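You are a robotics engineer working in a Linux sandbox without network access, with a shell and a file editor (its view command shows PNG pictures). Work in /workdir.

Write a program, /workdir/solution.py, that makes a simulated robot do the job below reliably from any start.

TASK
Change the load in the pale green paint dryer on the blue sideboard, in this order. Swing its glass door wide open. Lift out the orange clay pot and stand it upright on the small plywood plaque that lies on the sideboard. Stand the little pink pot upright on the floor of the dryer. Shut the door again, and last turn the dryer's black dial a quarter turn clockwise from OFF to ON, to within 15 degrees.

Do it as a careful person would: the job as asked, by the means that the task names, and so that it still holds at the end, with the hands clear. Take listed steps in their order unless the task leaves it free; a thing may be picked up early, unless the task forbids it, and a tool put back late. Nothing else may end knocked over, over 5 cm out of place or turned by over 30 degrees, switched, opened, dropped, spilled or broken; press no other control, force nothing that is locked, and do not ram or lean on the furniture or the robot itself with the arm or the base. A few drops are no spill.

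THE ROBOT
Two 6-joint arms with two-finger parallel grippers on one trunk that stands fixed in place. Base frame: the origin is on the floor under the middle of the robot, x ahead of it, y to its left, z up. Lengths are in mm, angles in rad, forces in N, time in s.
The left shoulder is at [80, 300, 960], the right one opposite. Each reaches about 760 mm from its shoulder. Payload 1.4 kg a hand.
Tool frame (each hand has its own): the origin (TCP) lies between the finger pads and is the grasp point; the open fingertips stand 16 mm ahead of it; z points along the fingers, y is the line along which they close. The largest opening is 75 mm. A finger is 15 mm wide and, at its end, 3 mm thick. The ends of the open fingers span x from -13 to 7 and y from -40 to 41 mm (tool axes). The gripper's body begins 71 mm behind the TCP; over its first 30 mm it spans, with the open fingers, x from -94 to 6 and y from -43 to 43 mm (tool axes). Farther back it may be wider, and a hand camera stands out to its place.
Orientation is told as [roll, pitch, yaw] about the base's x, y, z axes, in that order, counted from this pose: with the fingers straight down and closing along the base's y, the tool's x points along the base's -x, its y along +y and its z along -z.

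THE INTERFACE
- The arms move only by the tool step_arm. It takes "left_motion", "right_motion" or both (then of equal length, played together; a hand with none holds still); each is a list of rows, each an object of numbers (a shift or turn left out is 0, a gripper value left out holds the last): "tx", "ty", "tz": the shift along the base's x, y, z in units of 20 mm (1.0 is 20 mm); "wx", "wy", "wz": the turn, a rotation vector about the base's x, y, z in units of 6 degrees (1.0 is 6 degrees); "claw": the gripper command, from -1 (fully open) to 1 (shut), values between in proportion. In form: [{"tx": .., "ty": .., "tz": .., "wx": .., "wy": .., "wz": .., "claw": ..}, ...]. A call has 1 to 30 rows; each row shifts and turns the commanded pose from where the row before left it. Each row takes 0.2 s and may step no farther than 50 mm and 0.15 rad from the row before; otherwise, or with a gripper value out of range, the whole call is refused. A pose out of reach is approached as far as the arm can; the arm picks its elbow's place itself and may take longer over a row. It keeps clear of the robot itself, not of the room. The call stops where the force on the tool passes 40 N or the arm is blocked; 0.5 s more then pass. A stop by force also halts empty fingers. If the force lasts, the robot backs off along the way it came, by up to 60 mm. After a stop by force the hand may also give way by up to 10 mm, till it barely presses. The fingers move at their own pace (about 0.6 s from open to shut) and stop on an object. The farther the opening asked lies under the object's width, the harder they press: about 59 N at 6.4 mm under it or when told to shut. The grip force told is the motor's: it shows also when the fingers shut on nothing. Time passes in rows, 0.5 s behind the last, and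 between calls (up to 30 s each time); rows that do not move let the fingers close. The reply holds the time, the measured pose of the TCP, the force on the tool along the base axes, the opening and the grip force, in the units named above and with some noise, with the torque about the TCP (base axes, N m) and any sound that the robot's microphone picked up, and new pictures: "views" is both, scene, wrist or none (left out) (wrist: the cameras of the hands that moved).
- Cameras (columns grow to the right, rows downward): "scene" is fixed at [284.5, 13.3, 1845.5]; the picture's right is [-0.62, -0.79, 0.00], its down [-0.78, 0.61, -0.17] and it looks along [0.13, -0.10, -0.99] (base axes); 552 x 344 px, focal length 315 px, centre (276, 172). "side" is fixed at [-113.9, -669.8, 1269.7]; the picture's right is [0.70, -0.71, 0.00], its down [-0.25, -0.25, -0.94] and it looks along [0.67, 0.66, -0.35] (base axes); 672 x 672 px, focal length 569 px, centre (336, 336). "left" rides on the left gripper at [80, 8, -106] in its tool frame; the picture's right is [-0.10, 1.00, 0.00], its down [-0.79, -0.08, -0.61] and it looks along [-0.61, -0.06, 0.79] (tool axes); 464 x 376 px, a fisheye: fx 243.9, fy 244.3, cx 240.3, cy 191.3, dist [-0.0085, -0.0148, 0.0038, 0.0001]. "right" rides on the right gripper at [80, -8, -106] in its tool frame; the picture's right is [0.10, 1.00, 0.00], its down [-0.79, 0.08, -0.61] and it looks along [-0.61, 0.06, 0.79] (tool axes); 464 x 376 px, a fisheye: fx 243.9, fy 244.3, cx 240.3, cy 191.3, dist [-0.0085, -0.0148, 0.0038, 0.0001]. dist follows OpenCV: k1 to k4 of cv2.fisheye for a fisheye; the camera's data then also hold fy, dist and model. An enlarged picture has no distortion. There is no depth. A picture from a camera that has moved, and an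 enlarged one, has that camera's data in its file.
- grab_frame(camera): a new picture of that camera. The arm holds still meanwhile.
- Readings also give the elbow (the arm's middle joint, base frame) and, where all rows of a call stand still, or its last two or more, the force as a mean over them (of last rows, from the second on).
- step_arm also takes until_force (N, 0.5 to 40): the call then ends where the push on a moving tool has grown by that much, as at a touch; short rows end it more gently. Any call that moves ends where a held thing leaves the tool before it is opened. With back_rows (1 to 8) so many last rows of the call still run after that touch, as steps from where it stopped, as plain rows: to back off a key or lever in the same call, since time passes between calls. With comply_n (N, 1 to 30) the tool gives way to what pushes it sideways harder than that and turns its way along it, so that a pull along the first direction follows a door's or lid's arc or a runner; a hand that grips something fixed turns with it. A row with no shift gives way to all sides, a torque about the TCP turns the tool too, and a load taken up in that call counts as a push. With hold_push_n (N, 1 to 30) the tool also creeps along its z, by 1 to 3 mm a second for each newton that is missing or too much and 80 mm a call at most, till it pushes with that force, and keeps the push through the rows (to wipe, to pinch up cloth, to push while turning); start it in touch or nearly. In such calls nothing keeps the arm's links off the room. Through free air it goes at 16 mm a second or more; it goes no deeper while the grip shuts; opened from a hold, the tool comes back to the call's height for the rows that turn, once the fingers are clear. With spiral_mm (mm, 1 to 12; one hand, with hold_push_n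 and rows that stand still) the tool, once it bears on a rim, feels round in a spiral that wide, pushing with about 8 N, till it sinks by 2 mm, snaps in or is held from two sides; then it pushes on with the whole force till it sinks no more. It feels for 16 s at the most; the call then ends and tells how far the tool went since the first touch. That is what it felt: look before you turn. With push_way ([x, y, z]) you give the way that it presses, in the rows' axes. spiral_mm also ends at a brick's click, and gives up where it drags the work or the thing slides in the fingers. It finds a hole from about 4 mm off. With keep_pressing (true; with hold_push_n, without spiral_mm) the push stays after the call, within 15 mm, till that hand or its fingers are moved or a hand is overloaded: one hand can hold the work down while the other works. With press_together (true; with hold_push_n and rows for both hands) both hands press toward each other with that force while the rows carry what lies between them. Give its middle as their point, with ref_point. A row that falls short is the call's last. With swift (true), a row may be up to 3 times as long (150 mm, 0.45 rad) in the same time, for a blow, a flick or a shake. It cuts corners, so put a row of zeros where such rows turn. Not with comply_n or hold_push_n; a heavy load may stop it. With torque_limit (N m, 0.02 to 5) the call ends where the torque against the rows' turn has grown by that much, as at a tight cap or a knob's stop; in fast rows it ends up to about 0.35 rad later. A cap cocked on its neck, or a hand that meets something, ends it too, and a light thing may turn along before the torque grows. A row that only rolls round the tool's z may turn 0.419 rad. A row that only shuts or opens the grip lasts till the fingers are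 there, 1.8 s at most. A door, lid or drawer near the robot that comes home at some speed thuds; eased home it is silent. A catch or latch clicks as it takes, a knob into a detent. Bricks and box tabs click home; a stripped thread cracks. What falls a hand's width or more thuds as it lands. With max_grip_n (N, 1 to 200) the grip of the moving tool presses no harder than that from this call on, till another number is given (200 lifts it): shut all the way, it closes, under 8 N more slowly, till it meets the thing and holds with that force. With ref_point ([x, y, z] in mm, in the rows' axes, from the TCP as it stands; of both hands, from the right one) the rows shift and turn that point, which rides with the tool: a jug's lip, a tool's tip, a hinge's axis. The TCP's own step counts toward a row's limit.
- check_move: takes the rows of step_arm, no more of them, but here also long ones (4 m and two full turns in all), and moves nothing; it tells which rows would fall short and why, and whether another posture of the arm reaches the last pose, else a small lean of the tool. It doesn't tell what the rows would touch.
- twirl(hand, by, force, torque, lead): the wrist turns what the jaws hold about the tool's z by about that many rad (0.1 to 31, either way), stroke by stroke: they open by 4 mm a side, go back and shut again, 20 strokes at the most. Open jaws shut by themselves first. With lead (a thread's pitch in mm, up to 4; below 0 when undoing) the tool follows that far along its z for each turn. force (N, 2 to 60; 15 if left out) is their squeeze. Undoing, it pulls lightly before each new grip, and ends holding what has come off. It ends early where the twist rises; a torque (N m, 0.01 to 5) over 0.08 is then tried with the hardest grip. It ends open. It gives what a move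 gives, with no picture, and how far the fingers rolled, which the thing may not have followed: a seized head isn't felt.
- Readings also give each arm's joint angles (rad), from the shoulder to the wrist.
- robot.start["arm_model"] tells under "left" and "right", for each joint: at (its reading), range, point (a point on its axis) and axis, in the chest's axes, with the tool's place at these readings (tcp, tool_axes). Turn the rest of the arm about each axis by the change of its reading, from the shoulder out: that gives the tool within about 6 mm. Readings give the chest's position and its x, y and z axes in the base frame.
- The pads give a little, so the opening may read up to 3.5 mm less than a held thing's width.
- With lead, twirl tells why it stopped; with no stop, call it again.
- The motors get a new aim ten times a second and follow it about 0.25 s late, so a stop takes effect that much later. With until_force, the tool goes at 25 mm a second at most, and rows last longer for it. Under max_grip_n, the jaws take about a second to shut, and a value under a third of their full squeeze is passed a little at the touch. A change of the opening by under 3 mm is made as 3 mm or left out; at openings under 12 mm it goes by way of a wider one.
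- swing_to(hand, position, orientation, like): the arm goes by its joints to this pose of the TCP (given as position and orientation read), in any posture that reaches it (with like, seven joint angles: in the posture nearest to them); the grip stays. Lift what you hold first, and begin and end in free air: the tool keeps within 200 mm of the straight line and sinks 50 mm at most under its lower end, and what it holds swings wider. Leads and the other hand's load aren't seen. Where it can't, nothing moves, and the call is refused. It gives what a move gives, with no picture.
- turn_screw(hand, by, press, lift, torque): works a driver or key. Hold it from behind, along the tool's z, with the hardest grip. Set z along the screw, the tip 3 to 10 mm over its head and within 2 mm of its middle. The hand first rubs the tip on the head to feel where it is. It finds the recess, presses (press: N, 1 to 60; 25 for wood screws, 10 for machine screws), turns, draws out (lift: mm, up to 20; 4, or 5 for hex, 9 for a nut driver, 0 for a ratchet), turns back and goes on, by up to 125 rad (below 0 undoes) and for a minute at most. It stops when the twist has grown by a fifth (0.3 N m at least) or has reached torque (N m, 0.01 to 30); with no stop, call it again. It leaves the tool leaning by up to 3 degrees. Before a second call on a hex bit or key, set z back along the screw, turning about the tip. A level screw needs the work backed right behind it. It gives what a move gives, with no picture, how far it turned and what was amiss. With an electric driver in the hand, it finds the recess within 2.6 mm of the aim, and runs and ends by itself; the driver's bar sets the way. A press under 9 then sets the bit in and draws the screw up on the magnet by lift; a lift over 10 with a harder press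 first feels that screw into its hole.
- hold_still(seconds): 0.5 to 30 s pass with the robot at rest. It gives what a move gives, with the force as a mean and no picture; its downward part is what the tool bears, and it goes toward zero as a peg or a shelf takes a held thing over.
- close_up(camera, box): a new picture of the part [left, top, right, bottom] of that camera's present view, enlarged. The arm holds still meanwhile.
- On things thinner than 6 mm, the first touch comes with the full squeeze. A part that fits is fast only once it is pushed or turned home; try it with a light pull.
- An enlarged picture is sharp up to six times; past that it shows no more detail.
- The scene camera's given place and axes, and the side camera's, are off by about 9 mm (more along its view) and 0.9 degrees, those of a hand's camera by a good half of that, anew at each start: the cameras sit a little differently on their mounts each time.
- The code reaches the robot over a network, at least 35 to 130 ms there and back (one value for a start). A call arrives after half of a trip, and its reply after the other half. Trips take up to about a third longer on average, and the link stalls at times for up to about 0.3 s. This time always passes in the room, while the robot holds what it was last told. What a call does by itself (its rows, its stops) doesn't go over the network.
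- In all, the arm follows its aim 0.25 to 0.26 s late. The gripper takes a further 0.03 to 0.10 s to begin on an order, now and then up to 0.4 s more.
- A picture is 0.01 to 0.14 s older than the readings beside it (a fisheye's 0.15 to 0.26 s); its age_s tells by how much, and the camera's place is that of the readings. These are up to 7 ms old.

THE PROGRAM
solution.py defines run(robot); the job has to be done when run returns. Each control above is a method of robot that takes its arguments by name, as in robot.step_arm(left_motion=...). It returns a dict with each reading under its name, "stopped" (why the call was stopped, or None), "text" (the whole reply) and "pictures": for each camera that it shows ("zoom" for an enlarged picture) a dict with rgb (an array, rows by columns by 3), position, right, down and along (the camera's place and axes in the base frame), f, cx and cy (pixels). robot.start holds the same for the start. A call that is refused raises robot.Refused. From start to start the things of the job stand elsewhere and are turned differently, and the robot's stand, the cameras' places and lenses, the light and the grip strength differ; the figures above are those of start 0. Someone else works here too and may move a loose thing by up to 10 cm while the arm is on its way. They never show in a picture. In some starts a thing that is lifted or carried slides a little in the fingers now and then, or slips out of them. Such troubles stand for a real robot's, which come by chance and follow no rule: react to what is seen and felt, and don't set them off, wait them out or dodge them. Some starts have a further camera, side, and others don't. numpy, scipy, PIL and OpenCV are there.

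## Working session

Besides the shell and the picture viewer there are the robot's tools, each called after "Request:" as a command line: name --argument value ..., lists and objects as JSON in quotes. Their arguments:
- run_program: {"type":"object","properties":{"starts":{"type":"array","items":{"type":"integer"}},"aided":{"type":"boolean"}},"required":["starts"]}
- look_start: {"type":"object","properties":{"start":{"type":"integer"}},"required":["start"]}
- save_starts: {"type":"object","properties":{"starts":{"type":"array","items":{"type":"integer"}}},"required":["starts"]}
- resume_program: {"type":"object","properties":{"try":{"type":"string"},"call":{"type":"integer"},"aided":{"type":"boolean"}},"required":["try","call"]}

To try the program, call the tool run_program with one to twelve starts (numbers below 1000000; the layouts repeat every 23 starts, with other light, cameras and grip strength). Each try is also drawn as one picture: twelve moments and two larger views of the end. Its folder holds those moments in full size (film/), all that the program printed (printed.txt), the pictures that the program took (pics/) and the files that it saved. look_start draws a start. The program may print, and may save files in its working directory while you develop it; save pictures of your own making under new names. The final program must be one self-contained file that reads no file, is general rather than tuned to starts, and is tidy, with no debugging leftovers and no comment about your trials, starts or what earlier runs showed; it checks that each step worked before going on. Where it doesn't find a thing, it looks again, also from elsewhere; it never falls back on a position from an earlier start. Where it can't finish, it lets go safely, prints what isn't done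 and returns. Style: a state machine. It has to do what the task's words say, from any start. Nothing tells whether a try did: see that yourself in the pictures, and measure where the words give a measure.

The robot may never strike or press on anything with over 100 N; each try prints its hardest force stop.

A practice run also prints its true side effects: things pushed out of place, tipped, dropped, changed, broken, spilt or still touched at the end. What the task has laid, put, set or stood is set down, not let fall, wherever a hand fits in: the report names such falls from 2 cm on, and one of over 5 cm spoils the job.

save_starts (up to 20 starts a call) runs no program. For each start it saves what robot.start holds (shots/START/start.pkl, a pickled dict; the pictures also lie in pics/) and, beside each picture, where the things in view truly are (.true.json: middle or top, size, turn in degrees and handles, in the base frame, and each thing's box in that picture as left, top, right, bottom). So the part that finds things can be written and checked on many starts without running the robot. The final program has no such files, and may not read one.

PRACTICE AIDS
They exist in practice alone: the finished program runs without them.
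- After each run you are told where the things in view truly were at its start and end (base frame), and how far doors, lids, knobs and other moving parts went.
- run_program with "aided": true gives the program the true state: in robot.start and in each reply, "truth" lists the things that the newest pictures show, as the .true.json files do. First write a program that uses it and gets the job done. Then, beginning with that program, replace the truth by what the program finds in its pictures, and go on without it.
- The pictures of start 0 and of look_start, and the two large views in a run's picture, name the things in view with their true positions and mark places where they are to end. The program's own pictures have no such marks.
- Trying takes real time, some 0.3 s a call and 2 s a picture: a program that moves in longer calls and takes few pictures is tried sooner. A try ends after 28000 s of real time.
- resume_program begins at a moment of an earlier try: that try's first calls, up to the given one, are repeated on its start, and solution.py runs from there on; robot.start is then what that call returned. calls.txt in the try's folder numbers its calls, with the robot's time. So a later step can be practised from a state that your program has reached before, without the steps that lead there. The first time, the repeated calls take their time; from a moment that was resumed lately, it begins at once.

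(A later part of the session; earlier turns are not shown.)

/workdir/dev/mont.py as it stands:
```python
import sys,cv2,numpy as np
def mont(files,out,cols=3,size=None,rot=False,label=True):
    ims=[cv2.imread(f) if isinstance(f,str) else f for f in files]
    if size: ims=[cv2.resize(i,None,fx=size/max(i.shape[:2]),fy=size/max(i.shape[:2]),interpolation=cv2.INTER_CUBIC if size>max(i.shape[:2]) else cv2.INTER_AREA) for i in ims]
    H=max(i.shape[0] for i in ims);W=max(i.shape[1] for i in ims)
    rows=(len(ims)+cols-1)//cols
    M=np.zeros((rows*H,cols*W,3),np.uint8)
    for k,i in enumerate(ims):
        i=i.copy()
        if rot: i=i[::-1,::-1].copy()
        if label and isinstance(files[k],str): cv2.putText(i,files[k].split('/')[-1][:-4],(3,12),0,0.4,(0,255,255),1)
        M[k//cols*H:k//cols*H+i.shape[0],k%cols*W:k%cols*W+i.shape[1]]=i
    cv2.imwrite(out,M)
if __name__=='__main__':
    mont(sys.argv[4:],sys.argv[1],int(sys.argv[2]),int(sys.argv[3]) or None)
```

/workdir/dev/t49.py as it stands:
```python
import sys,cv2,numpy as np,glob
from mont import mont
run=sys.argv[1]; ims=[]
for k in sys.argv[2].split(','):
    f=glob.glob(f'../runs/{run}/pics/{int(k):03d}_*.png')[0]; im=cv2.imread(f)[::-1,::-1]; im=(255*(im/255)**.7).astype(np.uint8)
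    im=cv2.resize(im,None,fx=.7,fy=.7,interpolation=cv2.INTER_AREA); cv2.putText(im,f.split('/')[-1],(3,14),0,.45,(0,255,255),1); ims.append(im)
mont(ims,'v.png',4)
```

Request:
run_program --starts '[148,149,150,151,152,153,154,155,156,157,158,159]'

```text
start 148: the program ran to its end; ended at 273 s after 117 calls; force stops 0; side effects: none; picture: runs/035_start148/film.png
truly, at the start (base frame, mm): dryer door middle [632.0, 54.0, 906.0], turned to 0.0 degrees (shut 0.0, open 110.0); spare clay pot middle [690.0, 50.0, 848.0], turned 90.0 degrees; spare plaque middle [605.0, -323.0, 803.0], turned 76.0 degrees; painted mini pot middle [573.0, -229.0, 820.0], turned -92.0 degrees; dryer dial middle [631.0, -80.0, 880.0], turned to 0.0 degrees (shut 0.0, open 90.0)
truly, at the end (base frame, mm): dryer door middle [632.0, 54.0, 906.0], turned to 0.0 degrees (shut 0.0, open 110.0); spare clay pot middle [603.0, -324.0, 834.0], turned 47.0 degrees; spare plaque middle [605.0, -323.0, 803.0], turned 76.0 degrees; painted mini pot middle [680.0, 38.0, 840.0], turned -92.0 degrees; paint dryer top [710.0, 55.0, 820.0], turned 90.0 degrees; dryer dial middle [631.0, -80.0, 880.0], turned to 90.0 degrees (shut 0.0, open 90.0)
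truly, parts that move: dryer door turns from 0 (shut) to 110 (open) degrees: 0 at the start, 0 to 104.6 on the way, 0 at the end; dryer dial turns from 0 (shut) to 90 (open) degrees: 0 at the start, 0 to 90 on the way, 90 at the end; lamp start key slides from 0 (shut) to 3 (open) mm: -0 at the start, -0 to -0 on the way, -0 at the end; lamp tray slides from 0 (shut) to 115 (open) mm: 0 at the start, 0 to 0 on the way, 0 at the end; dryer fan turns from 0 (shut) to 360 (open) degrees: 0 at the start, 0 to 34637.1 on the way, 34637.1 at the end; left sideboard door turns from 0 (shut) to 108 (open) degrees: 0 at the start, 0 to 0 on the way, 0 at the end; top sideboard drawer slides from 0 (shut) to 348 (open) mm: 0 at the start, 0 to 0 on the way, 0 at the end; kitchen scale tare button slides from 0 (shut) to 2 (open) mm: -0 at the start, -0 to -0 on the way, -0 at the end
The job is done.

start 149: the program ran to its end; ended at 280 s after 126 calls; force stops 0; side effects: none; picture: runs/035_start149/film.png
truly, at the start (base frame, mm): dryer door middle [582.0, 104.0, 906.0], turned to 0.0 degrees (shut 0.0, open 110.0); spare clay pot middle [640.0, 100.0, 848.0], turned 90.0 degrees; spare plaque middle [527.0, -233.0, 803.0], turned -165.0 degrees; painted mini pot middle [615.0, -117.0, 820.0], turned -87.0 degrees; paint dryer top [660.0, 105.0, 820.0], turned 90.0 degrees; dryer dial middle [581.0, -30.0, 880.0], turned to 0.0 degrees (shut 0.0, open 90.0); lamp tray middle [677.0, -330.0, 821.0], slid to 0.0 (shut 0.0, open 115.0); lamp start key middle [680.0, -380.0, 902.0], slid to -0.0 (shut 0.0, open 3.0); UV resin lamp middle [710.0, -330.0, 850.0], turned -90.0 degrees; top sideboard drawer middle [648.0, -450.0, 628.0], slid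 to 0.0 (shut 0.0, open 348.0); kitchen scale middle [620.0, -620.0, 809.0], turned -90.0 degrees; kitchen scale tare button middle [534.0, -675.0, 819.0], slid to -0.0 (shut 0.0, open 2.0); paint dryer middle [675.0, 74.0, 902.0], turned -90.0 degrees
truly, at the end (base frame, mm): dryer door middle [582.0, 103.0, 906.0], turned to 0.0 degrees (shut 0.0, open 110.0); spare clay pot middle [533.0, -230.0, 834.0], turned 41.0 degrees; spare plaque middle [527.0, -233.0, 803.0], turned -165.0 degrees; painted mini pot middle [632.0, 107.0, 840.0], turned -96.0 degrees; paint dryer top [660.0, 105.0, 820.0], turned 90.0 degrees; dryer dial middle [581.0, -30.0, 880.0], turned to 90.0 degrees (shut 0.0, open 90.0); lamp start key middle [680.0, -380.0, 902.0], slid to -0.0 (shut 0.0, open 3.0); lamp tray middle [677.0, -330.0, 821.0], slid to 0.0 (shut 0.0, open 115.0)
truly, parts that move: dryer door turns from 0 (shut) to 110 (open) degrees: 0 at the start, 0 to 104.9 on the way, 0 at the end; dryer dial turns from 0 (shut) to 90 (open) degrees: 0 at the start, 0 to 90 on the way, 90 at the end; lamp tray slides from 0 (shut) to 115 (open) mm: 0 at the start, 0 to 0 on the way, 0 at the end; lamp start key slides from 0 (shut) to 3 (open) mm: -0 at the start, -0 to -0 on the way, -0 at the end; top sideboard drawer slides from 0 (shut) to 348 (open) mm: 0 at the start, 0 to 0 on the way, 0 at the end; kitchen scale tare button slides from 0 (shut) to 2 (open) mm: -0 at the start, -0 to -0 on the way, -0 at the end; dryer fan turns from 0 (shut) to 360 (open) degrees: 0 at the start, 0 to 35956.7 on the way, 35956.7 at the end; left sideboard door turns from 0 (shut) to 108 (open) degrees: 0 at the start, 0 to 0 on the way, 0 at the end
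The job is done.

start 150: the program ran to its end; ended at 256 s after 107 calls; force stops 0; side effects: none; picture: runs/035_start150/film.png
truly, at the start (base frame, mm): dryer door middle [582.0, 54.0, 906.0], turned to 0.0 degrees (shut 0.0, open 110.0); spare clay pot middle [640.0, 50.0, 848.0], turned 90.0 degrees; spare plaque middle [563.0, -375.0, 803.0], turned -23.0 degrees; painted mini pot middle [526.0, -148.0, 820.0], turned -34.0 degrees; paint dryer top [660.0, 55.0, 820.0], turned 90.0 degrees; dryer dial middle [581.0, -80.0, 880.0], turned to 0.0 degrees (shut 0.0, open 90.0)
truly, at the end (base frame, mm): dryer door middle [581.0, 53.0, 906.0], turned to 0.0 degrees (shut 0.0, open 110.0); spare clay pot middle [560.0, -373.0, 834.0], turned 76.0 degrees; spare plaque middle [563.0, -375.0, 803.0], turned -23.0 degrees; painted mini pot middle [630.0, 53.0, 840.0], turned -50.0 degrees; paint dryer top [659.0, 55.0, 820.0], turned 90.0 degrees; dryer dial middle [581.0, -81.0, 880.0], turned to 90.0 degrees (shut 0.0, open 90.0); lamp start key middle [680.0, -430.0, 902.0], slid to -0.0 (shut 0.0, open 3.0)
truly, parts that move: dryer door turns from 0 (shut) to 110 (open) degrees: 0 at the start, 0 to 104.8 on the way, 0 at the end; dryer dial turns from 0 (shut) to 90 (open) degrees: 0 at the start, 0 to 90 on the way, 90 at the end; lamp start key slides from 0 (shut) to 3 (open) mm: -0 at the start, -0 to -0 on the way, -0 at the end; lamp tray slides from 0 (shut) to 115 (open) mm: 0 at the start, 0 to 0 on the way, 0 at the end; dryer fan turns from 0 (shut) to 360 (open) degrees: 0 at the start, 0 to 37126.4 on the way, 37126.4 at the end; left sideboard door turns from 0 (shut) to 108 (open) degrees: 0 at the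 start, 0 to 0 on the way, 0 at the end; top sideboard drawer slides from 0 (shut) to 348 (open) mm: 0 at the start, 0 to 0 on the way, 0 at the end; kitchen scale tare button slides from 0 (shut) to 2 (open) mm: -0 at the start, -0 to -0 on the way, -0 at the end
The job is done.

start 151: the program ran to its end; ended at 335 s after 148 calls; force stops 0; side effects: none; picture: runs/035_start151/film.png
truly, at the start (base frame, mm): dryer door middle [632.0, 54.0, 906.0], turned to 0.0 degrees (shut 0.0, open 110.0); spare clay pot middle [690.0, 50.0, 848.0], turned 90.0 degrees; spare plaque middle [596.0, -474.0, 803.0], turned -34.0 degrees; painted mini pot middle [633.0, -193.0, 820.0], turned -122.0 degrees; paint dryer top [710.0, 55.0, 820.0], turned 90.0 degrees; dryer dial middle [631.0, -80.0, 880.0], turned to 0.0 degrees (shut 0.0, open 90.0)
truly, at the end (base frame, mm): dryer door middle [632.0, 54.0, 906.0], turned to 0.0 degrees (shut 0.0, open 110.0); spare clay pot middle [593.0, -472.0, 834.0], turned 20.0 degrees; spare plaque middle [596.0, -474.0, 803.0], turned -34.0 degrees; painted mini pot middle [678.0, 56.0, 840.0], turned -85.0 degrees; paint dryer top [710.0, 55.0, 820.0], turned 90.0 degrees; dryer dial middle [631.0, -80.0, 880.0], turned to 90.0 degrees (shut 0.0, open 90.0)
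truly, parts that move: dryer door turns from 0 (shut) to 110 (open) degrees: 0 at the start, 0 to 104.6 on the way, 0 at the end; dryer dial turns from 0 (shut) to 90 (open) degrees: 0 at the start, 0 to 90 on the way, 90 at the end; lamp start key slides from 0 (shut) to 3 (open) mm: -0 at the start, -0 to -0 on the way, -0 at the end; lamp tray slides from 0 (shut) to 115 (open) mm: 0 at the start, 0 to 0 on the way, 0 at the end; dryer fan turns from 0 (shut) to 360 (open) degrees: 0 at the start, 0 to 35147 on the way, 35147 at the end; left sideboard door turns from 0 (shut) to 108 (open) degrees: 0 at the start, 0 to 0 on the way, 0 at the end; top sideboard drawer slides from 0 (shut) to 348 (open) mm: 0 at the start, 0 to 0 on the way, 0 at the end; kitchen scale tare button slides from 0 (shut) to 2 (open) mm: -0 at the start, -0 to -0 on the way, -0 at the end
The job is done.

start 152: the program ran to its end; ended at 265 s after 109 calls; force stops 0; side effects: none; picture: runs/035_start152/film.png
truly, at the start (base frame, mm): dryer door middle [632.0, 54.0, 906.0], turned to 0.0 degrees (shut 0.0, open 110.0); spare clay pot middle [690.0, 50.0, 848.0], turned 90.0 degrees; spare plaque middle [577.0, -400.0, 803.0], turned -117.0 degrees; painted mini pot middle [573.0, -289.0, 820.0], turned 103.0 degrees; paint dryer top [710.0, 55.0, 820.0], turned 90.0 degrees; dryer dial middle [631.0, -80.0, 880.0], turned to 0.0 degrees (shut 0.0, open 90.0)
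truly, at the end (base frame, mm): dryer door middle [632.0, 54.0, 906.0], turned to 0.0 degrees (shut 0.0, open 110.0); spare clay pot middle [576.0, -396.0, 834.0], turned 63.0 degrees; spare plaque middle [577.0, -400.0, 803.0], turned -117.0 degrees; painted mini pot middle [674.0, 41.0, 840.0], turned 119.0 degrees; paint dryer top [710.0, 55.0, 820.0], turned 90.0 degrees; dryer dial middle [631.0, -80.0, 880.0], turned to 90.0 degrees (shut 0.0, open 90.0)
truly, parts that move: dryer door turns from 0 (shut) to 110 (open) degrees: 0 at the start, 0 to 104.6 on the way, 0 at the end; dryer dial turns from 0 (shut) to 90 (open) degrees: 0 at the start, 0 to 90 on the way, 90 at the end; lamp start key slides from 0 (shut) to 3 (open) mm: -0 at the start, -0 to -0 on the way, -0 at the end; lamp tray slides from 0 (shut) to 115 (open) mm: 0 at the start, 0 to 0 on the way, 0 at the end; dryer fan turns from 0 (shut) to 360 (open) degrees: 0 at the start, 0 to 36526.6 on the way, 36526.6 at the end; left sideboard door turns from 0 (shut) to 108 (open) degrees: 0 at the start, 0 to 0 on the way, 0 at the end; top sideboard drawer slides from 0 (shut) to 348 (open) mm: 0 at the start, 0 to 0 on the way, 0 at the end; kitchen scale tare button slides from 0 (shut) to 2 (open) mm: -0 at the start, -0 to -0 on the way, -0 at the end
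The job is done.

start 153: the program ran to its end; ended at 248 s after 100 calls; force stops 0; side effects: none; picture: runs/035_start153/film.png
truly, at the start (base frame, mm): dryer door middle [582.0, 104.0, 906.0], turned to 0.0 degrees (shut 0.0, open 110.0); spare clay pot middle [640.0, 100.0, 848.0], turned 90.0 degrees; spare plaque middle [557.0, -249.0, 803.0], turned 13.0 degrees; painted mini pot middle [512.0, -110.0, 820.0], turned 34.0 degrees; dryer dial middle [581.0, -30.0, 880.0], turned to 0.0 degrees (shut 0.0, open 90.0); lamp tray middle [677.0, -330.0, 821.0], slid to 0.0 (shut 0.0, open 115.0); lamp start key middle [680.0, -380.0, 902.0], slid to -0.0 (shut 0.0, open 3.0); UV resin lamp middle [710.0, -330.0, 850.0], turned -90.0 degrees; top sideboard drawer middle [648.0, -450.0, 628.0], slid to 0.0 (shut 0.0, open 348.0); kitchen scale middle [620.0, -620.0, 809.0], turned -90.0 degrees; kitchen scale tare button middle [534.0, -675.0, 819.0], slid to -0.0 (shut 0.0, open 2.0); paint dryer middle [675.0, 74.0, 902.0], turned -90.0 degrees
truly, at the end (base frame, mm): dryer door middle [582.0, 104.0, 906.0], turned to 0.0 degrees (shut 0.0, open 110.0); spare clay pot middle [554.0, -249.0, 834.0], turned 83.0 degrees; spare plaque middle [557.0, -249.0, 803.0], turned 13.0 degrees; painted mini pot middle [629.0, 106.0, 840.0], turned 77.0 degrees; dryer dial middle [581.0, -30.0, 880.0], turned to 90.0 degrees (shut 0.0, open 90.0); lamp start key middle [680.0, -380.0, 902.0], slid to -0.0 (shut 0.0, open 3.0); lamp tray middle [677.0, -330.0, 821.0], slid to 0.0 (shut 0.0, open 115.0); UV resin lamp middle [710.0, -330.0, 850.0], turned -90.0 degrees
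truly, parts that move: dryer door turns from 0 (shut) to 110 (open) degrees: 0 at the start, 0 to 105.1 on the way, 0 at the end; dryer dial turns from 0 (shut) to 90 (open) degrees: 0 at the start, 0 to 90 on the way, 90 at the end; lamp tray slides from 0 (shut) to 115 (open) mm: 0 at the start, 0 to 0 on the way, 0 at the end; lamp start key slides from 0 (shut) to 3 (open) mm: -0 at the start, -0 to -0 on the way, -0 at the end; top sideboard drawer slides from 0 (shut) to 348 (open) mm: 0 at the start, 0 to 0 on the way, 0 at the end; kitchen scale tare button slides from 0 (shut) to 2 (open) mm: -0 at the start, -0 to -0 on the way, -0 at the end; dryer fan turns from 0 (shut) to 360 (open) degrees: 0 at the start, 0 to 35506.8 on the way, 35506.8 at the end; left sideboard door turns from 0 (shut) to 108 (open) degrees: 0 at the start, 0 to 0 on the way, 0 at the end
The job is done.

start 154: the program ran to its end; ended at 270 s after 117 calls; force stops 0; side effects: none; picture: runs/035_start154/film.png
truly, at the start (base frame, mm): dryer door middle [632.0, 54.0, 906.0], turned to 0.0 degrees (shut 0.0, open 110.0); spare clay pot middle [690.0, 50.0, 848.0], turned 90.0 degrees; spare plaque middle [602.0, -412.0, 803.0], turned -19.0 degrees; painted mini pot middle [583.0, -117.0, 820.0], turned -103.0 degrees; paint dryer top [710.0, 55.0, 820.0], turned 90.0 degrees; dryer dial middle [631.0, -80.0, 880.0], turned to 0.0 degrees (shut 0.0, open 90.0)
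truly, at the end (base frame, mm): dryer door middle [632.0, 53.0, 906.0], turned to 0.0 degrees (shut 0.0, open 110.0); spare clay pot middle [599.0, -409.0, 834.0], turned 68.0 degrees; spare plaque middle [602.0, -412.0, 803.0], turned -19.0 degrees; painted mini pot middle [681.0, 39.0, 840.0], turned -92.0 degrees; paint dryer top [710.0, 55.0, 820.0], turned 90.0 degrees; dryer dial middle [631.0, -80.0, 880.0], turned to 90.0 degrees (shut 0.0, open 90.0)
truly, parts that move: dryer door turns from 0 (shut) to 110 (open) degrees: 0 at the start, 0 to 105.7 on the way, 0 at the end; dryer dial turns from 0 (shut) to 90 (open) degrees: 0 at the start, 0 to 90 on the way, 90 at the end; lamp start key slides from 0 (shut) to 3 (open) mm: -0 at the start, -0 to -0 on the way, -0 at the end; lamp tray slides from 0 (shut) to 115 (open) mm: 0 at the start, 0 to 0 on the way, 0 at the end; dryer fan turns from 0 (shut) to 360 (open) degrees: 0 at the start, 0 to 38206.2 on the way, 38206.2 at the end; left sideboard door turns from 0 (shut) to 108 (open) degrees: 0 at the start, 0 to 0 on the way, 0 at the end; top sideboard drawer slides from 0 (shut) to 348 (open) mm: 0 at the start, 0 to 0 on the way, 0 at the end; dial turns from 0 (shut) to 355 (open) degrees: 0 at the start, 0 to 0 on the way, 0 at the end
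The job is done.

start 155: the program ran to its end; ended at 254 s after 108 calls; force stops 0; side effects: none; picture: runs/035_start155/film.png
truly, at the start (base frame, mm): dryer door middle [632.0, 4.0, 906.0], turned to 0.0 degrees (shut 0.0, open 110.0); spare clay pot middle [690.0, 0.0, 848.0], turned 90.0 degrees; spare plaque middle [598.0, -441.0, 803.0], turned 41.0 degrees; painted mini pot middle [626.0, -272.0, 820.0], turned 17.0 degrees; paint dryer top [710.0, 5.0, 820.0], turned 90.0 degrees; dryer dial middle [631.0, -130.0, 880.0], turned to 0.0 degrees (shut 0.0, open 90.0)
truly, at the end (base frame, mm): dryer door middle [632.0, 3.0, 906.0], turned to 0.0 degrees (shut 0.0, open 110.0); spare clay pot middle [595.0, -444.0, 834.0], turned 67.0 degrees; spare plaque middle [598.0, -441.0, 803.0], turned 41.0 degrees; painted mini pot middle [682.0, 4.0, 840.0], turned 26.0 degrees; paint dryer top [710.0, 5.0, 820.0], turned 90.0 degrees; dryer dial middle [631.0, -130.0, 880.0], turned to 90.0 degrees (shut 0.0, open 90.0)
truly, parts that move: dryer door turns from 0 (shut) to 110 (open) degrees: 0 at the start, 0 to 105.6 on the way, 0 at the end; dryer dial turns from 0 (shut) to 90 (open) degrees: 0 at the start, 0 to 90 on the way, 90 at the end; lamp start key slides from 0 (shut) to 3 (open) mm: -0 at the start, -0 to -0 on the way, -0 at the end; lamp tray slides from 0 (shut) to 115 (open) mm: 0 at the start, 0 to 0 on the way, 0 at the end; dryer fan turns from 0 (shut) to 360 (open) degrees: 0 at the start, 0 to 36226.6 on the way, 36226.6 at the end; left sideboard door turns from 0 (shut) to 108 (open) degrees: 0 at the start, 0 to 0 on the way, 0 at the end; top sideboard drawer slides from 0 (shut) to 348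 (open) mm: 0 at the start, 0 to 0 on the way, 0 at the end; kitchen scale tare button slides from 0 (shut) to 2 (open) mm: -0 at the start, -0 to -0 on the way, -0 at the end
The job is done.

start 156: the program ran to its end; ended at 285 s after 128 calls; force stops 0; side effects: none; picture: runs/035_start156/film.png
truly, at the start (base frame, mm): dryer door middle [632.0, 54.0, 906.0], turned to 0.0 degrees (shut 0.0, open 110.0); spare clay pot middle [690.0, 50.0, 848.0], turned 90.0 degrees; spare plaque middle [601.0, -325.0, 803.0], turned 167.0 degrees; painted mini pot middle [634.0, -231.0, 820.0], turned 123.0 degrees; paint dryer top [710.0, 55.0, 820.0], turned 90.0 degrees; dryer dial middle [631.0, -80.0, 880.0], turned to 0.0 degrees (shut 0.0, open 90.0)
truly, at the end (base frame, mm): dryer door middle [632.0, 54.0, 906.0], turned to 0.0 degrees (shut 0.0, open 110.0); spare clay pot middle [604.0, -326.0, 834.0], turned 34.0 degrees; spare plaque middle [601.0, -326.0, 803.0], turned 167.0 degrees; painted mini pot middle [680.0, 36.0, 840.0], turned 154.0 degrees; paint dryer top [710.0, 55.0, 820.0], turned 90.0 degrees; dryer dial middle [631.0, -80.0, 880.0], turned to 90.0 degrees (shut 0.0, open 90.0)
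truly, parts that move: dryer door turns from 0 (shut) to 110 (open) degrees: 0 at the start, 0 to 104.2 on the way, 0 at the end; dryer dial turns from 0 (shut) to 90 (open) degrees: 0 at the start, 0 to 90 on the way, 90 at the end; lamp start key slides from 0 (shut) to 3 (open) mm: -0 at the start, -0 to -0 on the way, -0 at the end; lamp tray slides from 0 (shut) to 115 (open) mm: 0 at the start, 0 to 0 on the way, 0 at the end; dryer fan turns from 0 (shut) to 360 (open) degrees: 0 at the start, 0 to 34967 on the way, 34967 at the end; left sideboard door turns from 0 (shut) to 108 (open) degrees: 0 at the start, 0 to 0 on the way, 0 at the end; top sideboard drawer slides from 0 (shut) to 348 (open) mm: 0 at the start, 0 to 0 on the way, 0 at the end; kitchen scale tare button slides from 0 (shut) to 2 (open) mm: -0 at the start, -0 to -0 on the way, -0 at the end
The job is done.

start 157: the program ran to its end; ended at 292 s after 126 calls; force stops 0; side effects: none; picture: runs/035_start157/film.png
truly, at the start (base frame, mm): dryer door middle [632.0, 4.0, 906.0], turned to 0.0 degrees (shut 0.0, open 110.0); spare clay pot middle [690.0, 0.0, 848.0], turned 90.0 degrees; spare plaque middle [564.0, -497.0, 803.0], turned -96.0 degrees; painted mini pot middle [656.0, -275.0, 820.0], turned -153.0 degrees; dryer dial middle [631.0, -130.0, 880.0], turned to 0.0 degrees (shut 0.0, open 90.0)
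truly, at the end (base frame, mm): dryer door middle [632.0, 4.0, 906.0], turned to 0.0 degrees (shut 0.0, open 110.0); spare clay pot middle [564.0, -489.0, 834.0], turned 69.0 degrees; spare plaque middle [564.0, -497.0, 803.0], turned -96.0 degrees; painted mini pot middle [678.0, -12.0, 840.0], turned 162.0 degrees; paint dryer top [710.0, 5.0, 820.0], turned 90.0 degrees; dryer dial middle [631.0, -130.0, 880.0], turned to 90.0 degrees (shut 0.0, open 90.0)
truly, parts that move: dryer door turns from 0 (shut) to 110 (open) degrees: 0 at the start, 0 to 105.1 on the way, 0 at the end; dryer dial turns from 0 (shut) to 90 (open) degrees: 0 at the start, 0 to 90 on the way, 90 at the end; lamp start key slides from 0 (shut) to 3 (open) mm: -0 at the start, -0 to -0 on the way, -0 at the end; lamp tray slides from 0 (shut) to 115 (open) mm: 0 at the start, 0 to 0 on the way, 0 at the end; dryer fan turns from 0 (shut) to 360 (open) degrees: 0 at the start, 0 to 34997 on the way, 34997 at the end; left sideboard door turns from 0 (shut) to 108 (open) degrees: 0 at the start, 0 to 0 on the way, 0 at the end; top sideboard drawer slides from 0 (shut) to 348 (open) mm: 0 at the start, 0 to 0 on the way, 0 at the end; kitchen scale tare button slides from 0 (shut) to 2 (open) mm: -0 at the start, -0 to -0 on the way, -0 at the end
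The job is done.

start 158: the program ran to its end; ended at 230 s after 100 calls; force stops 0; side effects: none; picture: runs/035_start158/film.png
truly, at the start (base frame, mm): dryer door middle [632.0, 104.0, 906.0], turned to 0.0 degrees (shut 0.0, open 110.0); spare clay pot middle [690.0, 100.0, 848.0], turned 90.0 degrees; spare plaque middle [586.0, -194.0, 803.0], turned 101.0 degrees; painted mini pot middle [568.0, -30.0, 820.0], turned -12.0 degrees; paint dryer top [710.0, 105.0, 820.0], turned 90.0 degrees; dryer dial middle [631.0, -30.0, 880.0], turned to 0.0 degrees (shut 0.0, open 90.0); lamp tray middle [727.0, -330.0, 821.0], slid to 0.0 (shut 0.0, open 115.0); lamp start key middle [730.0, -380.0, 902.0], slid to -0.0 (shut 0.0, open 3.0); UV resin lamp middle [760.0, -330.0, 850.0], turned -90.0 degrees; top sideboard drawer middle [698.0, -450.0, 628.0], slid to 0.0 (shut 0.0, open 348.0); kitchen scale tare button middle [584.0, -675.0, 819.0], slid to -0.0 (shut 0.0, open 2.0); kitchen scale middle [670.0, -620.0, 809.0], turned -90.0 degrees
truly, at the end (base frame, mm): dryer door middle [632.0, 103.0, 906.0], turned to 0.0 degrees (shut 0.0, open 110.0); spare clay pot middle [586.0, -196.0, 834.0], turned 44.0 degrees; spare plaque middle [586.0, -194.0, 803.0], turned 101.0 degrees; painted mini pot middle [678.0, 104.0, 840.0], turned 14.0 degrees; paint dryer top [710.0, 105.0, 820.0], turned 90.0 degrees; dryer dial middle [631.0, -30.0, 880.0], turned to 90.0 degrees (shut 0.0, open 90.0)
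truly, parts that move: dryer door turns from 0 (shut) to 110 (open) degrees: 0 at the start, 0 to 105.6 on the way, 0 at the end; dryer dial turns from 0 (shut) to 90 (open) degrees: 0 at the start, 0 to 90 on the way, 90 at the end; lamp tray slides from 0 (shut) to 115 (open) mm: 0 at the start, 0 to 0 on the way, 0 at the end; lamp start key slides from 0 (shut) to 3 (open) mm: -0 at the start, -0 to -0 on the way, -0 at the end; top sideboard drawer slides from 0 (shut) to 348 (open) mm: 0 at the start, 0 to 0 on the way, 0 at the end; kitchen scale tare button slides from 0 (shut) to 2 (open) mm: -0 at the start, -0 to -0 on the way, -0 at the end; dryer fan turns from 0 (shut) to 360 (open) degrees: 0 at the start, 0 to 34997 on the way, 34997 at the end; left sideboard door turns from 0 (shut) to 108 (open) degrees: 0 at the start, 0 to 0 on the way, 0 at the end
The job is done.

start 159: the program ran to its end; ended at 362 s after 167 calls; force stops 0; side effects: spare plaque was pushed out of place; picture: runs/035_start159/film.png
truly, at the start (base frame, mm): dryer door middle [632.0, 54.0, 906.0], turned to 0.0 degrees (shut 0.0, open 110.0); spare clay pot middle [690.0, 50.0, 848.0], turned 90.0 degrees; spare plaque middle [605.0, -452.0, 803.0], turned -39.0 degrees; painted mini pot middle [562.0, -118.0, 820.0], turned -20.0 degrees; paint dryer top [710.0, 55.0, 820.0], turned 90.0 degrees; dryer dial middle [631.0, -80.0, 880.0], turned to 0.0 degrees (shut 0.0, open 90.0)
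truly, at the end (base frame, mm): dryer door middle [632.0, 54.0, 906.0], turned to 0.0 degrees (shut 0.0, open 110.0); spare clay pot middle [581.0, -552.0, 834.0], turned 20.0 degrees; spare plaque middle [581.0, -554.0, 803.0], turned -49.0 degrees; painted mini pot middle [677.0, 57.0, 840.0], turned 14.0 degrees; paint dryer top [710.0, 55.0, 820.0], turned 90.0 degrees; dryer dial middle [631.0, -80.0, 880.0], turned to 90.0 degrees (shut 0.0, open 90.0)
truly, parts that move: dryer door turns from 0 (shut) to 110 (open) degrees: 0 at the start, 0 to 104.6 on the way, 0 at the end; dryer dial turns from 0 (shut) to 90 (open) degrees: 0 at the start, 0 to 90 on the way, 90 at the end; lamp start key slides from 0 (shut) to 3 (open) mm: -0 at the start, -0 to -0 on the way, -0 at the end; lamp tray slides from 0 (shut) to 115 (open) mm: 0 at the start, 0 to 0 on the way, 0 at the end; dryer fan turns from 0 (shut) to 360 (open) degrees: 0 at the start, 0 to 35206.9 on the way, 35206.9 at the end; left sideboard door turns from 0 (shut) to 108 (open) degrees: 0 at the start, 0 to 0 on the way, 0 at the end; top sideboard drawer slides from 0 (shut) to 348 (open) mm: 0 at the start, 0 to 0 on the way, 0 at the end; kitchen scale tare button slides from 0 (shut) to 2 (open) mm: -0 at the start, -0 to -0 on the way, -0 at the end
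The job is done.
```

```bash
cd /workdir; cat runs/035_start159/printed.txt; ls runs/035_start159/pics/*.png | xargs -n1 basename | tr '\n' ' '; ls runs/035_start159/film; awk '{printf "%s:%s ", $1, $2}' runs/035_start159/calls.txt
```

```text
The job is done.
000_left.png 000_right.png 000_scene.png 000_side.png 002_left.png 005_right.png 009_right.png 014_left.png 016_left.png 030_left.png 035_left.png 038_left.png 040_left.png 050_left.png 053_left.png 055_left.png 058_left.png 060_left.png 065_left.png 070_right.png 073_right.png 081_right.png 084_right.png 086_right.png 089_right.png 091_right.png 093_right.png 096_right.png 098_right.png 100_right.png 103_right.png 105_right.png 112_right.png 114_right.png 118_right.png 126_right.png 128_right.png 130_right.png 137_right.png 142_left.png 147_left.png 152_left.png 154_left.png 157_left.png 159_left.png 164_left.png 167_right.png 172_left.png 174_left.png 182_left.png 187_right.png 191_right.png 200_right.png 00_0s.png
01_23s.png
02_44s.png
03_73s.png
04_91s.png
05_116s.png
06_140s.png
07_169s.png
08_201s.png
09_256s.png
10_309s.png
11_362s.png
1:3.6 2:4.4 3:8.3 4:9.1 5:11.4 6:14.1 7:14.9 8:18.6 9:23.1 10:24.7 11:25.5 12:27.6 13:28.4 14:30.4 15:31.3 16:32.3 17:33.3 18:37.5 19:44.2 20:47.5 21:49.6 22:51.6 23:52.4 24:59.3 25:60.0 26:61.6 27:62.4 28:66.7 29:67.5 30:70.0 31:70.7 32:73.0 33:74.0 34:76.6 35:77.8 36:79.0 37:80.1 38:81.3 39:82.1 40:84.5 41:85.2 42:87.8 43:88.6 44:90.5 45:91.3 46:93.0 47:93.8 48:95.8 49:97.4 50:100.6 51:101.4 52:116.1 53:120.9 54:121.7 55:123.9 56:124.7 57:127.0 58:129.3 59:130.6 60:131.7 61:132.9 62:134.1 63:134.9 64:139.8 65:140.6 66:145.5 67:146.3 68:150.4 69:151.2 70:154.0 71:154.8 72:156.6 73:157.4 74:159.9 75:160.7 76:162.6 77:163.4 78:166.2 79:166.9 80:169.2 81:170.0 82:172.5 83:173.3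 84:175.8 85:177.6 86:179.4 87:180.9 88:184.2 89:184.9 90:187.0 91:187.8 92:190.2 93:191.6 94:192.4 95:194.8 96:195.8 97:196.8 98:199.4 99:200.6 100:201.8 101:202.6 102:205.5 103:206.3 104:208.1 105:208.9 106:210.9 107:212.1 108:213.3 109:214.9 110:218.1 111:218.9 112:230.0 113:235.3 114:237.8 115:238.6 116:241.1 117:242.1 118:243.1 119:243.8 120:246.1 121:247.1 122:249.7 123:250.8 124:251.6 125:255.7 126:256.5 127:259.7 128:260.5 129:263.4 130:264.2 131:267.1 132:268.6 133:271.9 134:272.6 135:278.7 136:282.6 137:283.4 138:287.5 139:290.2 140:292.9 141:293.7 142:295.9 143:296.7 144:298.4 145:302.2 146:308.8 147:312.5 148:314.1 149:316.1 150:316.9 151:322.0 152:326.6 153:330.6 154:331.4 155:333.4 156:334.4 157:335.4 158:336.2 159:338.1 160:339.1 161:342.3 162:347.9 163:349.5 164:356.1 165:356.9 166:357.7 167:362.4 
```

View /workdir/runs/035_start159/film.png

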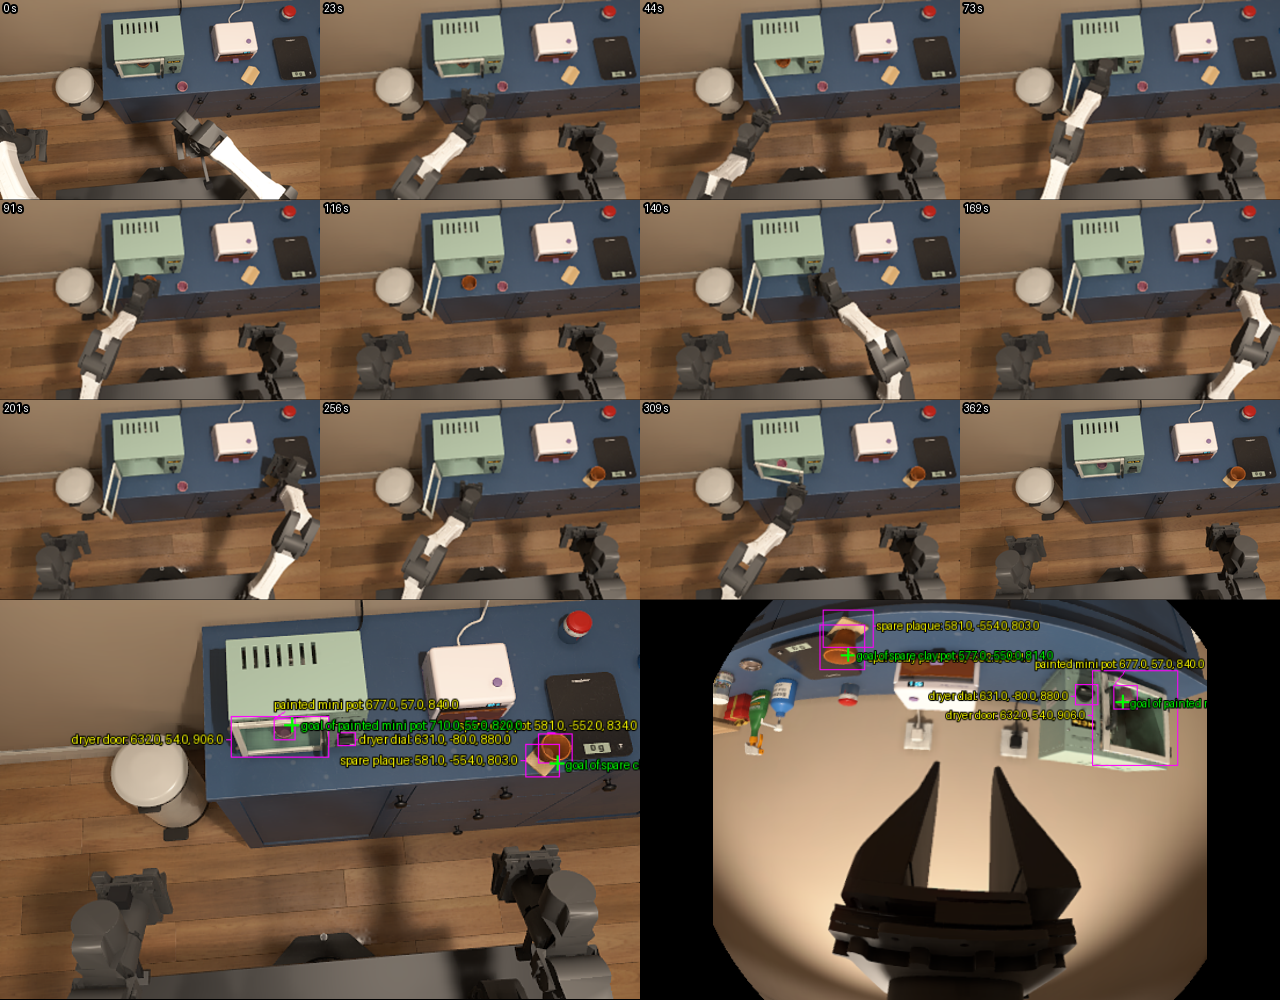

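```bash
cd /workdir/dev; python t49.py 035_start159 84,86,89,91,93,96,98,100,103,105,112,114,118,126,128,137
```

```text
(no output)
```

View /workdir/dev/v.png

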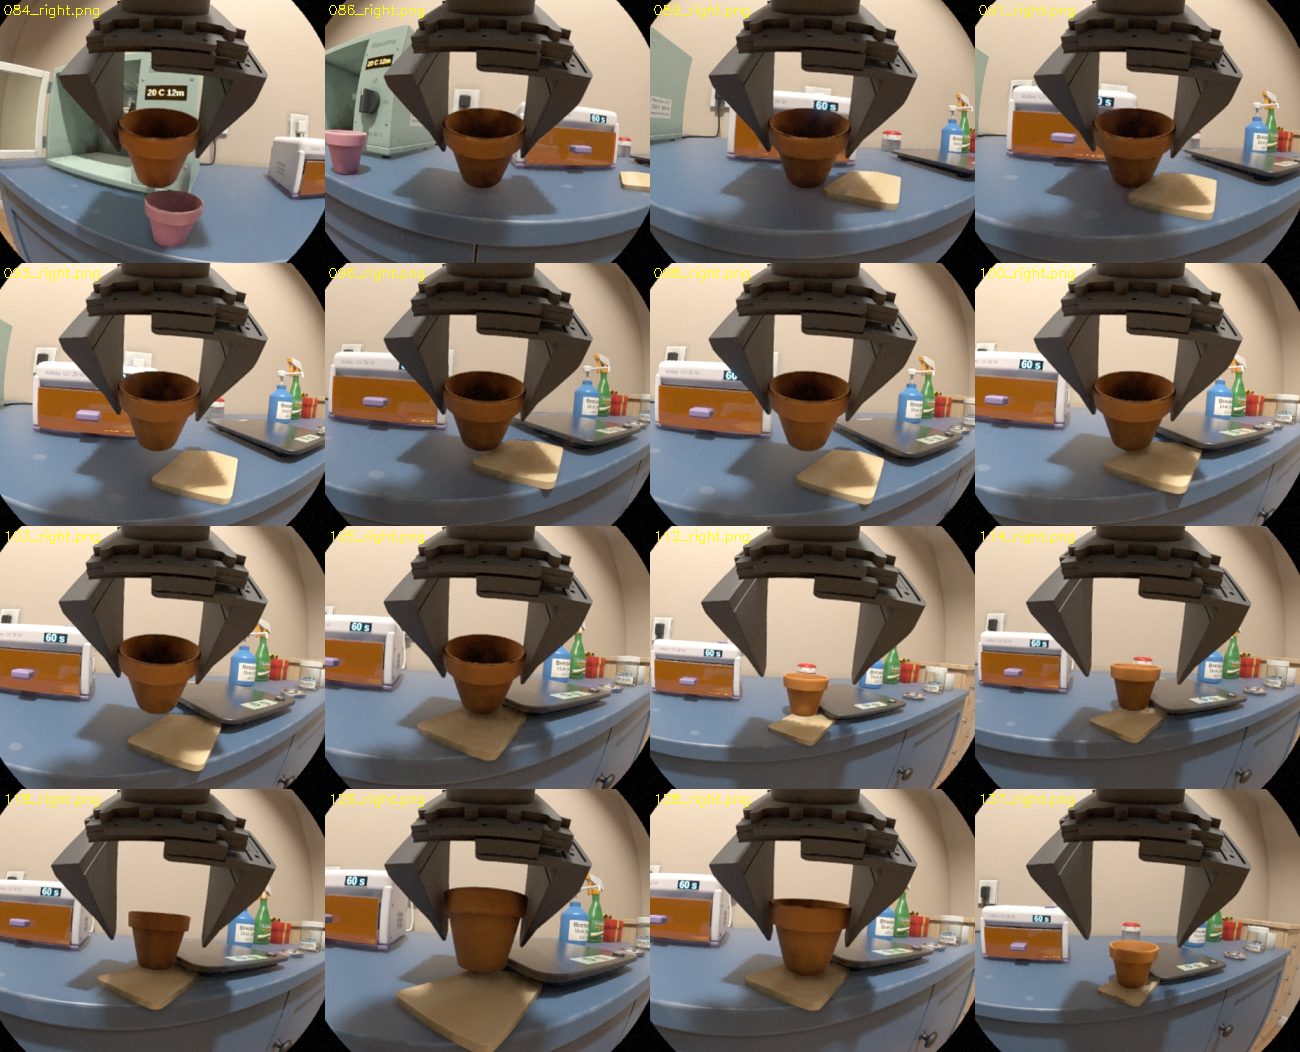

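```bash
cd /workdir; cat src/z_dev.py; dev/mk.sh
```

```text
# ---- development only
import pickle, time
np.set_printoptions(precision=1, suppress=True, linewidth=190)
class Rec:
    def __init__(s, robot):
        s.r = robot; s.start = robot.start; s.Refused = robot.Refused; s.log = [('start', {}, robot.start, '')]; s.notes = []; s.T = {}; s.O = None; s.looks = []; s.last = robot.start
        s.take(robot.start)
        if s.T: s.O = np.array(s.T['dryer dial']['pivot']) + [0, 130, -80]
    def take(s, r): s.T.update({t['name']: t for t in r.get('truth', [])})
    def true(s, name):
        t = s.T.get({'orange pot': 'spare clay pot', 'pink pot': 'painted mini pot', 'plaque': 'spare plaque'}[name])
        if not t: return None
        p = np.r_[np.array(t['centre'][:2]) - s.O[:2], t['foot_top_z'][name == 'plaque'] - 800]
        if name == 'plaque': y = np.radians(t['yaw']); p -= [3 * np.cos(y), 3 * np.sin(y), 0]
        return p
    def note(s, *a, show=False):
        t = ' '.join(str(x) for x in a); s.notes.append(f"[{len(s.log) - 1} {s.last['time_s']:.0f}s] {t}")
        if show: print(s.notes[-1])
    def __getattr__(s, name):
        def f(**k):
            r = getattr(s.r, name)(**k); s.log.append((name, k, dict(r), '')); s.last = r; s.take(r)
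            snd = [l for l in r['text'].split('\n') if any(w in l.lower() for w in ('sound', 'heard', 'stopped', 'reach', 'short'))]
            if snd: s.note('#', snd, show='click' not in str(snd))
            return r
        return f
def run(robot):
    rec = Rec(robot); job = Job(rec)
    def wrap(cls, name, before=None, after=None):
        f = getattr(cls, name)
        def g(self, *a, **k):
            if before: before(self, *a, **k)
            r = f(self, *a, **k)
            if after: after(self, r, *a, **k)
            return r
        setattr(cls, name, g)
    fits = []
    wrap(Matcher, 'fit', after=lambda m, r, *a, **k: fits.append(r))
    for n in ('survey', 'open_door', 'unload', 'load', 'review', 'shut_door', 'switch_on', 'stand_up', 'recover', 'withdraw'): wrap(Job, n, lambda j, n=n: rec.note('==', n))
    last = {}
    def looked(j, p, arm, **k):
        for th in (j.clay, j.pink, j.plaque):
            t = rec.true(th.name)
            if t is None: continue
            if th in last and apart(t, last[th]) > 4 and not (last.get('held') is th or arm.pot is th): rec.note('MOVED', th.name, last[th], t, 'hand', arm.pose[:3, 3], show=True)
            last[th] = t
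        last['held'] = arm.pot
        f = fits[-1]; rec.looks.append(dict(k=len(rec.log) - 1, side=arm.side, C=j.belief.camera(p), M=j.belief.mount(p), tool=arm.pose, state=j.belief.state.copy(), cover=j.belief.cover.copy(), bodies=j.bodies(), fit=tuple(f), T=dict(rec.T), O=rec.O, held=arm.held if arm.pot else None))
        rec.note('look', arm.side, f.found.sum(), f.seen.sum(), arm.pose[:3, 3], 'w', arm.reading.width, 'F', arm.reading.force, 'door %.1f' % j.belief.door, rec.T.get('dryer door', {}).get('now'))
    wrap(Job, 'look', after=looked)
    def sighted(j, r, thing, p):
        t = rec.true(thing.name); e = None if t is None or not r else (apply(upright(thing.place, thing.yaw) @ thing.rest, Z * thing.radius * .85) - t) * [1, 1, 0] if isinstance(thing, Fallen) else thing.place - t
        rec.note('   sight', thing.name, f'FALLEN {thing.yaw:.0f}' if isinstance(thing, Fallen) else '', thing.place if r else None, 'true', t, 'err', e, show=e is not None and np.abs(e).max() > 7)
    wrap(Job, 'sight', after=sighted)
    wrap(Job, 'take', lambda j, arm, pot, p, **k: rec.note('take', arm.side, pot.name, pot.place, f'{p.cost:.0f}/y{heading(p.pose):.0f}/p{np.degrees(np.arcsin(-p.held[2,2])):.0f}/h{inverse(p.held)[2,3]:.0f}/r{np.degrees(np.arcsin(p.held[1,2])):.0f}/a{p.approach[1][1]}/s{-inverse(p.held)[0,3]:.0f}', show=True))
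    def inspected(j, p, arm):
        P = arm.pose @ arm.held; t = rec.true(arm.pot.name)
        if last.get('origin') is arm.origin and (np.linalg.norm(gap(last['h'], arm.held)[:3]) > 4 or t is not None and np.linalg.norm(t - P[:3, 3]) > 6): rec.note('SLID', arm.pot.name, gap(last['h'], arm.held) * [1, 1, 1, 57, 57, 57], 'err', t is not None and P[:3, 3] - t, show=True)
        last['origin'], last['h'] = arm.origin, arm.held
        rec.note('   held', arm.held[:3, 3], 'at', P[:3, 3], 'lean', np.degrees(P[:2, 2]), 'true', t, rec.T.get('spare clay pot' if arm.pot is j.clay else 'painted mini pot', {}).get('tilt'))
    wrap(Job, 'inspect', after=inspected)
    wrap(Job, 'let_go', lambda j, arm: rec.note('let_go', (arm.pose @ arm.held)[:3, 3], arm.reading.force))
    wrap(Belief, 'rediscover', after=lambda b, r, *a: r and rec.note('REDISCOVERED', b.state[:9], show=True))
    wrap(Job, 'peek', lambda j, arm: rec.note('peek'))
    wrap(Belief, 'dial', after=lambda b, r, p: rec.note('dial', r, rec.T.get('dryer dial', {}).get('now')))
    wrap(Arm, 'close', after=lambda a, r, f: rec.note('close', r))
    wrap(Arm, 'learn', lambda a: rec.note('      miss', gap(a.reading.pose, a.chain.forward(a.goal))[:3]))
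    wrap(Trouble, '__init__', lambda t, why: rec.note('TROUBLE', why))
    if 'harness' in globals(): harness(job, rec)
    try: job.run()
    finally:
        print('calls', len(rec.log), 'time', rec.last['time_s'])
        pickle.dump(rec.log, open('log.pkl', 'wb')); pickle.dump(rec.looks, open('looks.pkl', 'wb')); open('notes.txt', 'w').write('\n'.join(rec.notes) + '\n')
```

Request:
run_program --starts '[159]' --aided true

```text
start 159: the program ran to its end; ended at 297 s after 122 calls; force stops 0; side effects: none; picture: runs/036_start159/film.png
truly, at the start (base frame, mm): dryer door middle [632.0, 54.0, 906.0], turned to 0.0 degrees (shut 0.0, open 110.0); spare clay pot middle [690.0, 50.0, 848.0], turned 90.0 degrees; spare plaque middle [605.0, -452.0, 803.0], turned -39.0 degrees; painted mini pot middle [562.0, -118.0, 820.0], turned -20.0 degrees; paint dryer top [710.0, 55.0, 820.0], turned 90.0 degrees; dryer dial middle [631.0, -80.0, 880.0], turned to 0.0 degrees (shut 0.0, open 90.0)
truly, at the end (base frame, mm): dryer door middle [632.0, 53.0, 906.0], turned to 0.0 degrees (shut 0.0, open 110.0); spare clay pot middle [601.0, -449.0, 834.0], turned 17.0 degrees; spare plaque middle [605.0, -452.0, 803.0], turned -39.0 degrees; painted mini pot middle [677.0, 57.0, 840.0], turned 13.0 degrees; paint dryer top [710.0, 55.0, 820.0], turned 90.0 degrees; dryer dial middle [631.0, -80.0, 880.0], turned to 90.0 degrees (shut 0.0, open 90.0)
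truly, parts that move: dryer door turns from 0 (shut) to 110 (open) degrees: 0 at the start, 0 to 104.8 on the way, 0 at the end; dryer dial turns from 0 (shut) to 90 (open) degrees: 0 at the start, 0 to 90 on the way, 90 at the end; lamp start key slides from 0 (shut) to 3 (open) mm: -0 at the start, -0 to -0 on the way, -0 at the end; lamp tray slides from 0 (shut) to 115 (open) mm: 0 at the start, 0 to 0 on the way, 0 at the end; dryer fan turns from 0 (shut) to 360 (open) degrees: 0 at the start, 0 to 35566.8 on the way, 35566.8 at the end; left sideboard door turns from 0 (shut) to 108 (open) degrees: 0 at the start, 0 to 0 on the way, 0 at the end; top sideboard drawer slides from 0 (shut) to 348 (open) mm: 0 at the start, 0 to 0 on the way, 0 at the end; kitchen scale tare button slides from 0 (shut) to 2 (open) mm: -0 at the start, -0 to -0 on the way, -0 at the end
[24 60s] take left orange pot [48.   0.4 20.5] 214/y-2/p27/h28/r0/a4/s0
[43 93s] take right orange pot [-59.4 -18.7  -0. ] 12/y32/p37/h29/r0/a4/s0
[67 153s] take left pink pot [ -77.2 -167.5   -1.1] 186/y-35/p30/h24/r0/a4/s0
The job is done.
calls 123 time 296.9
```

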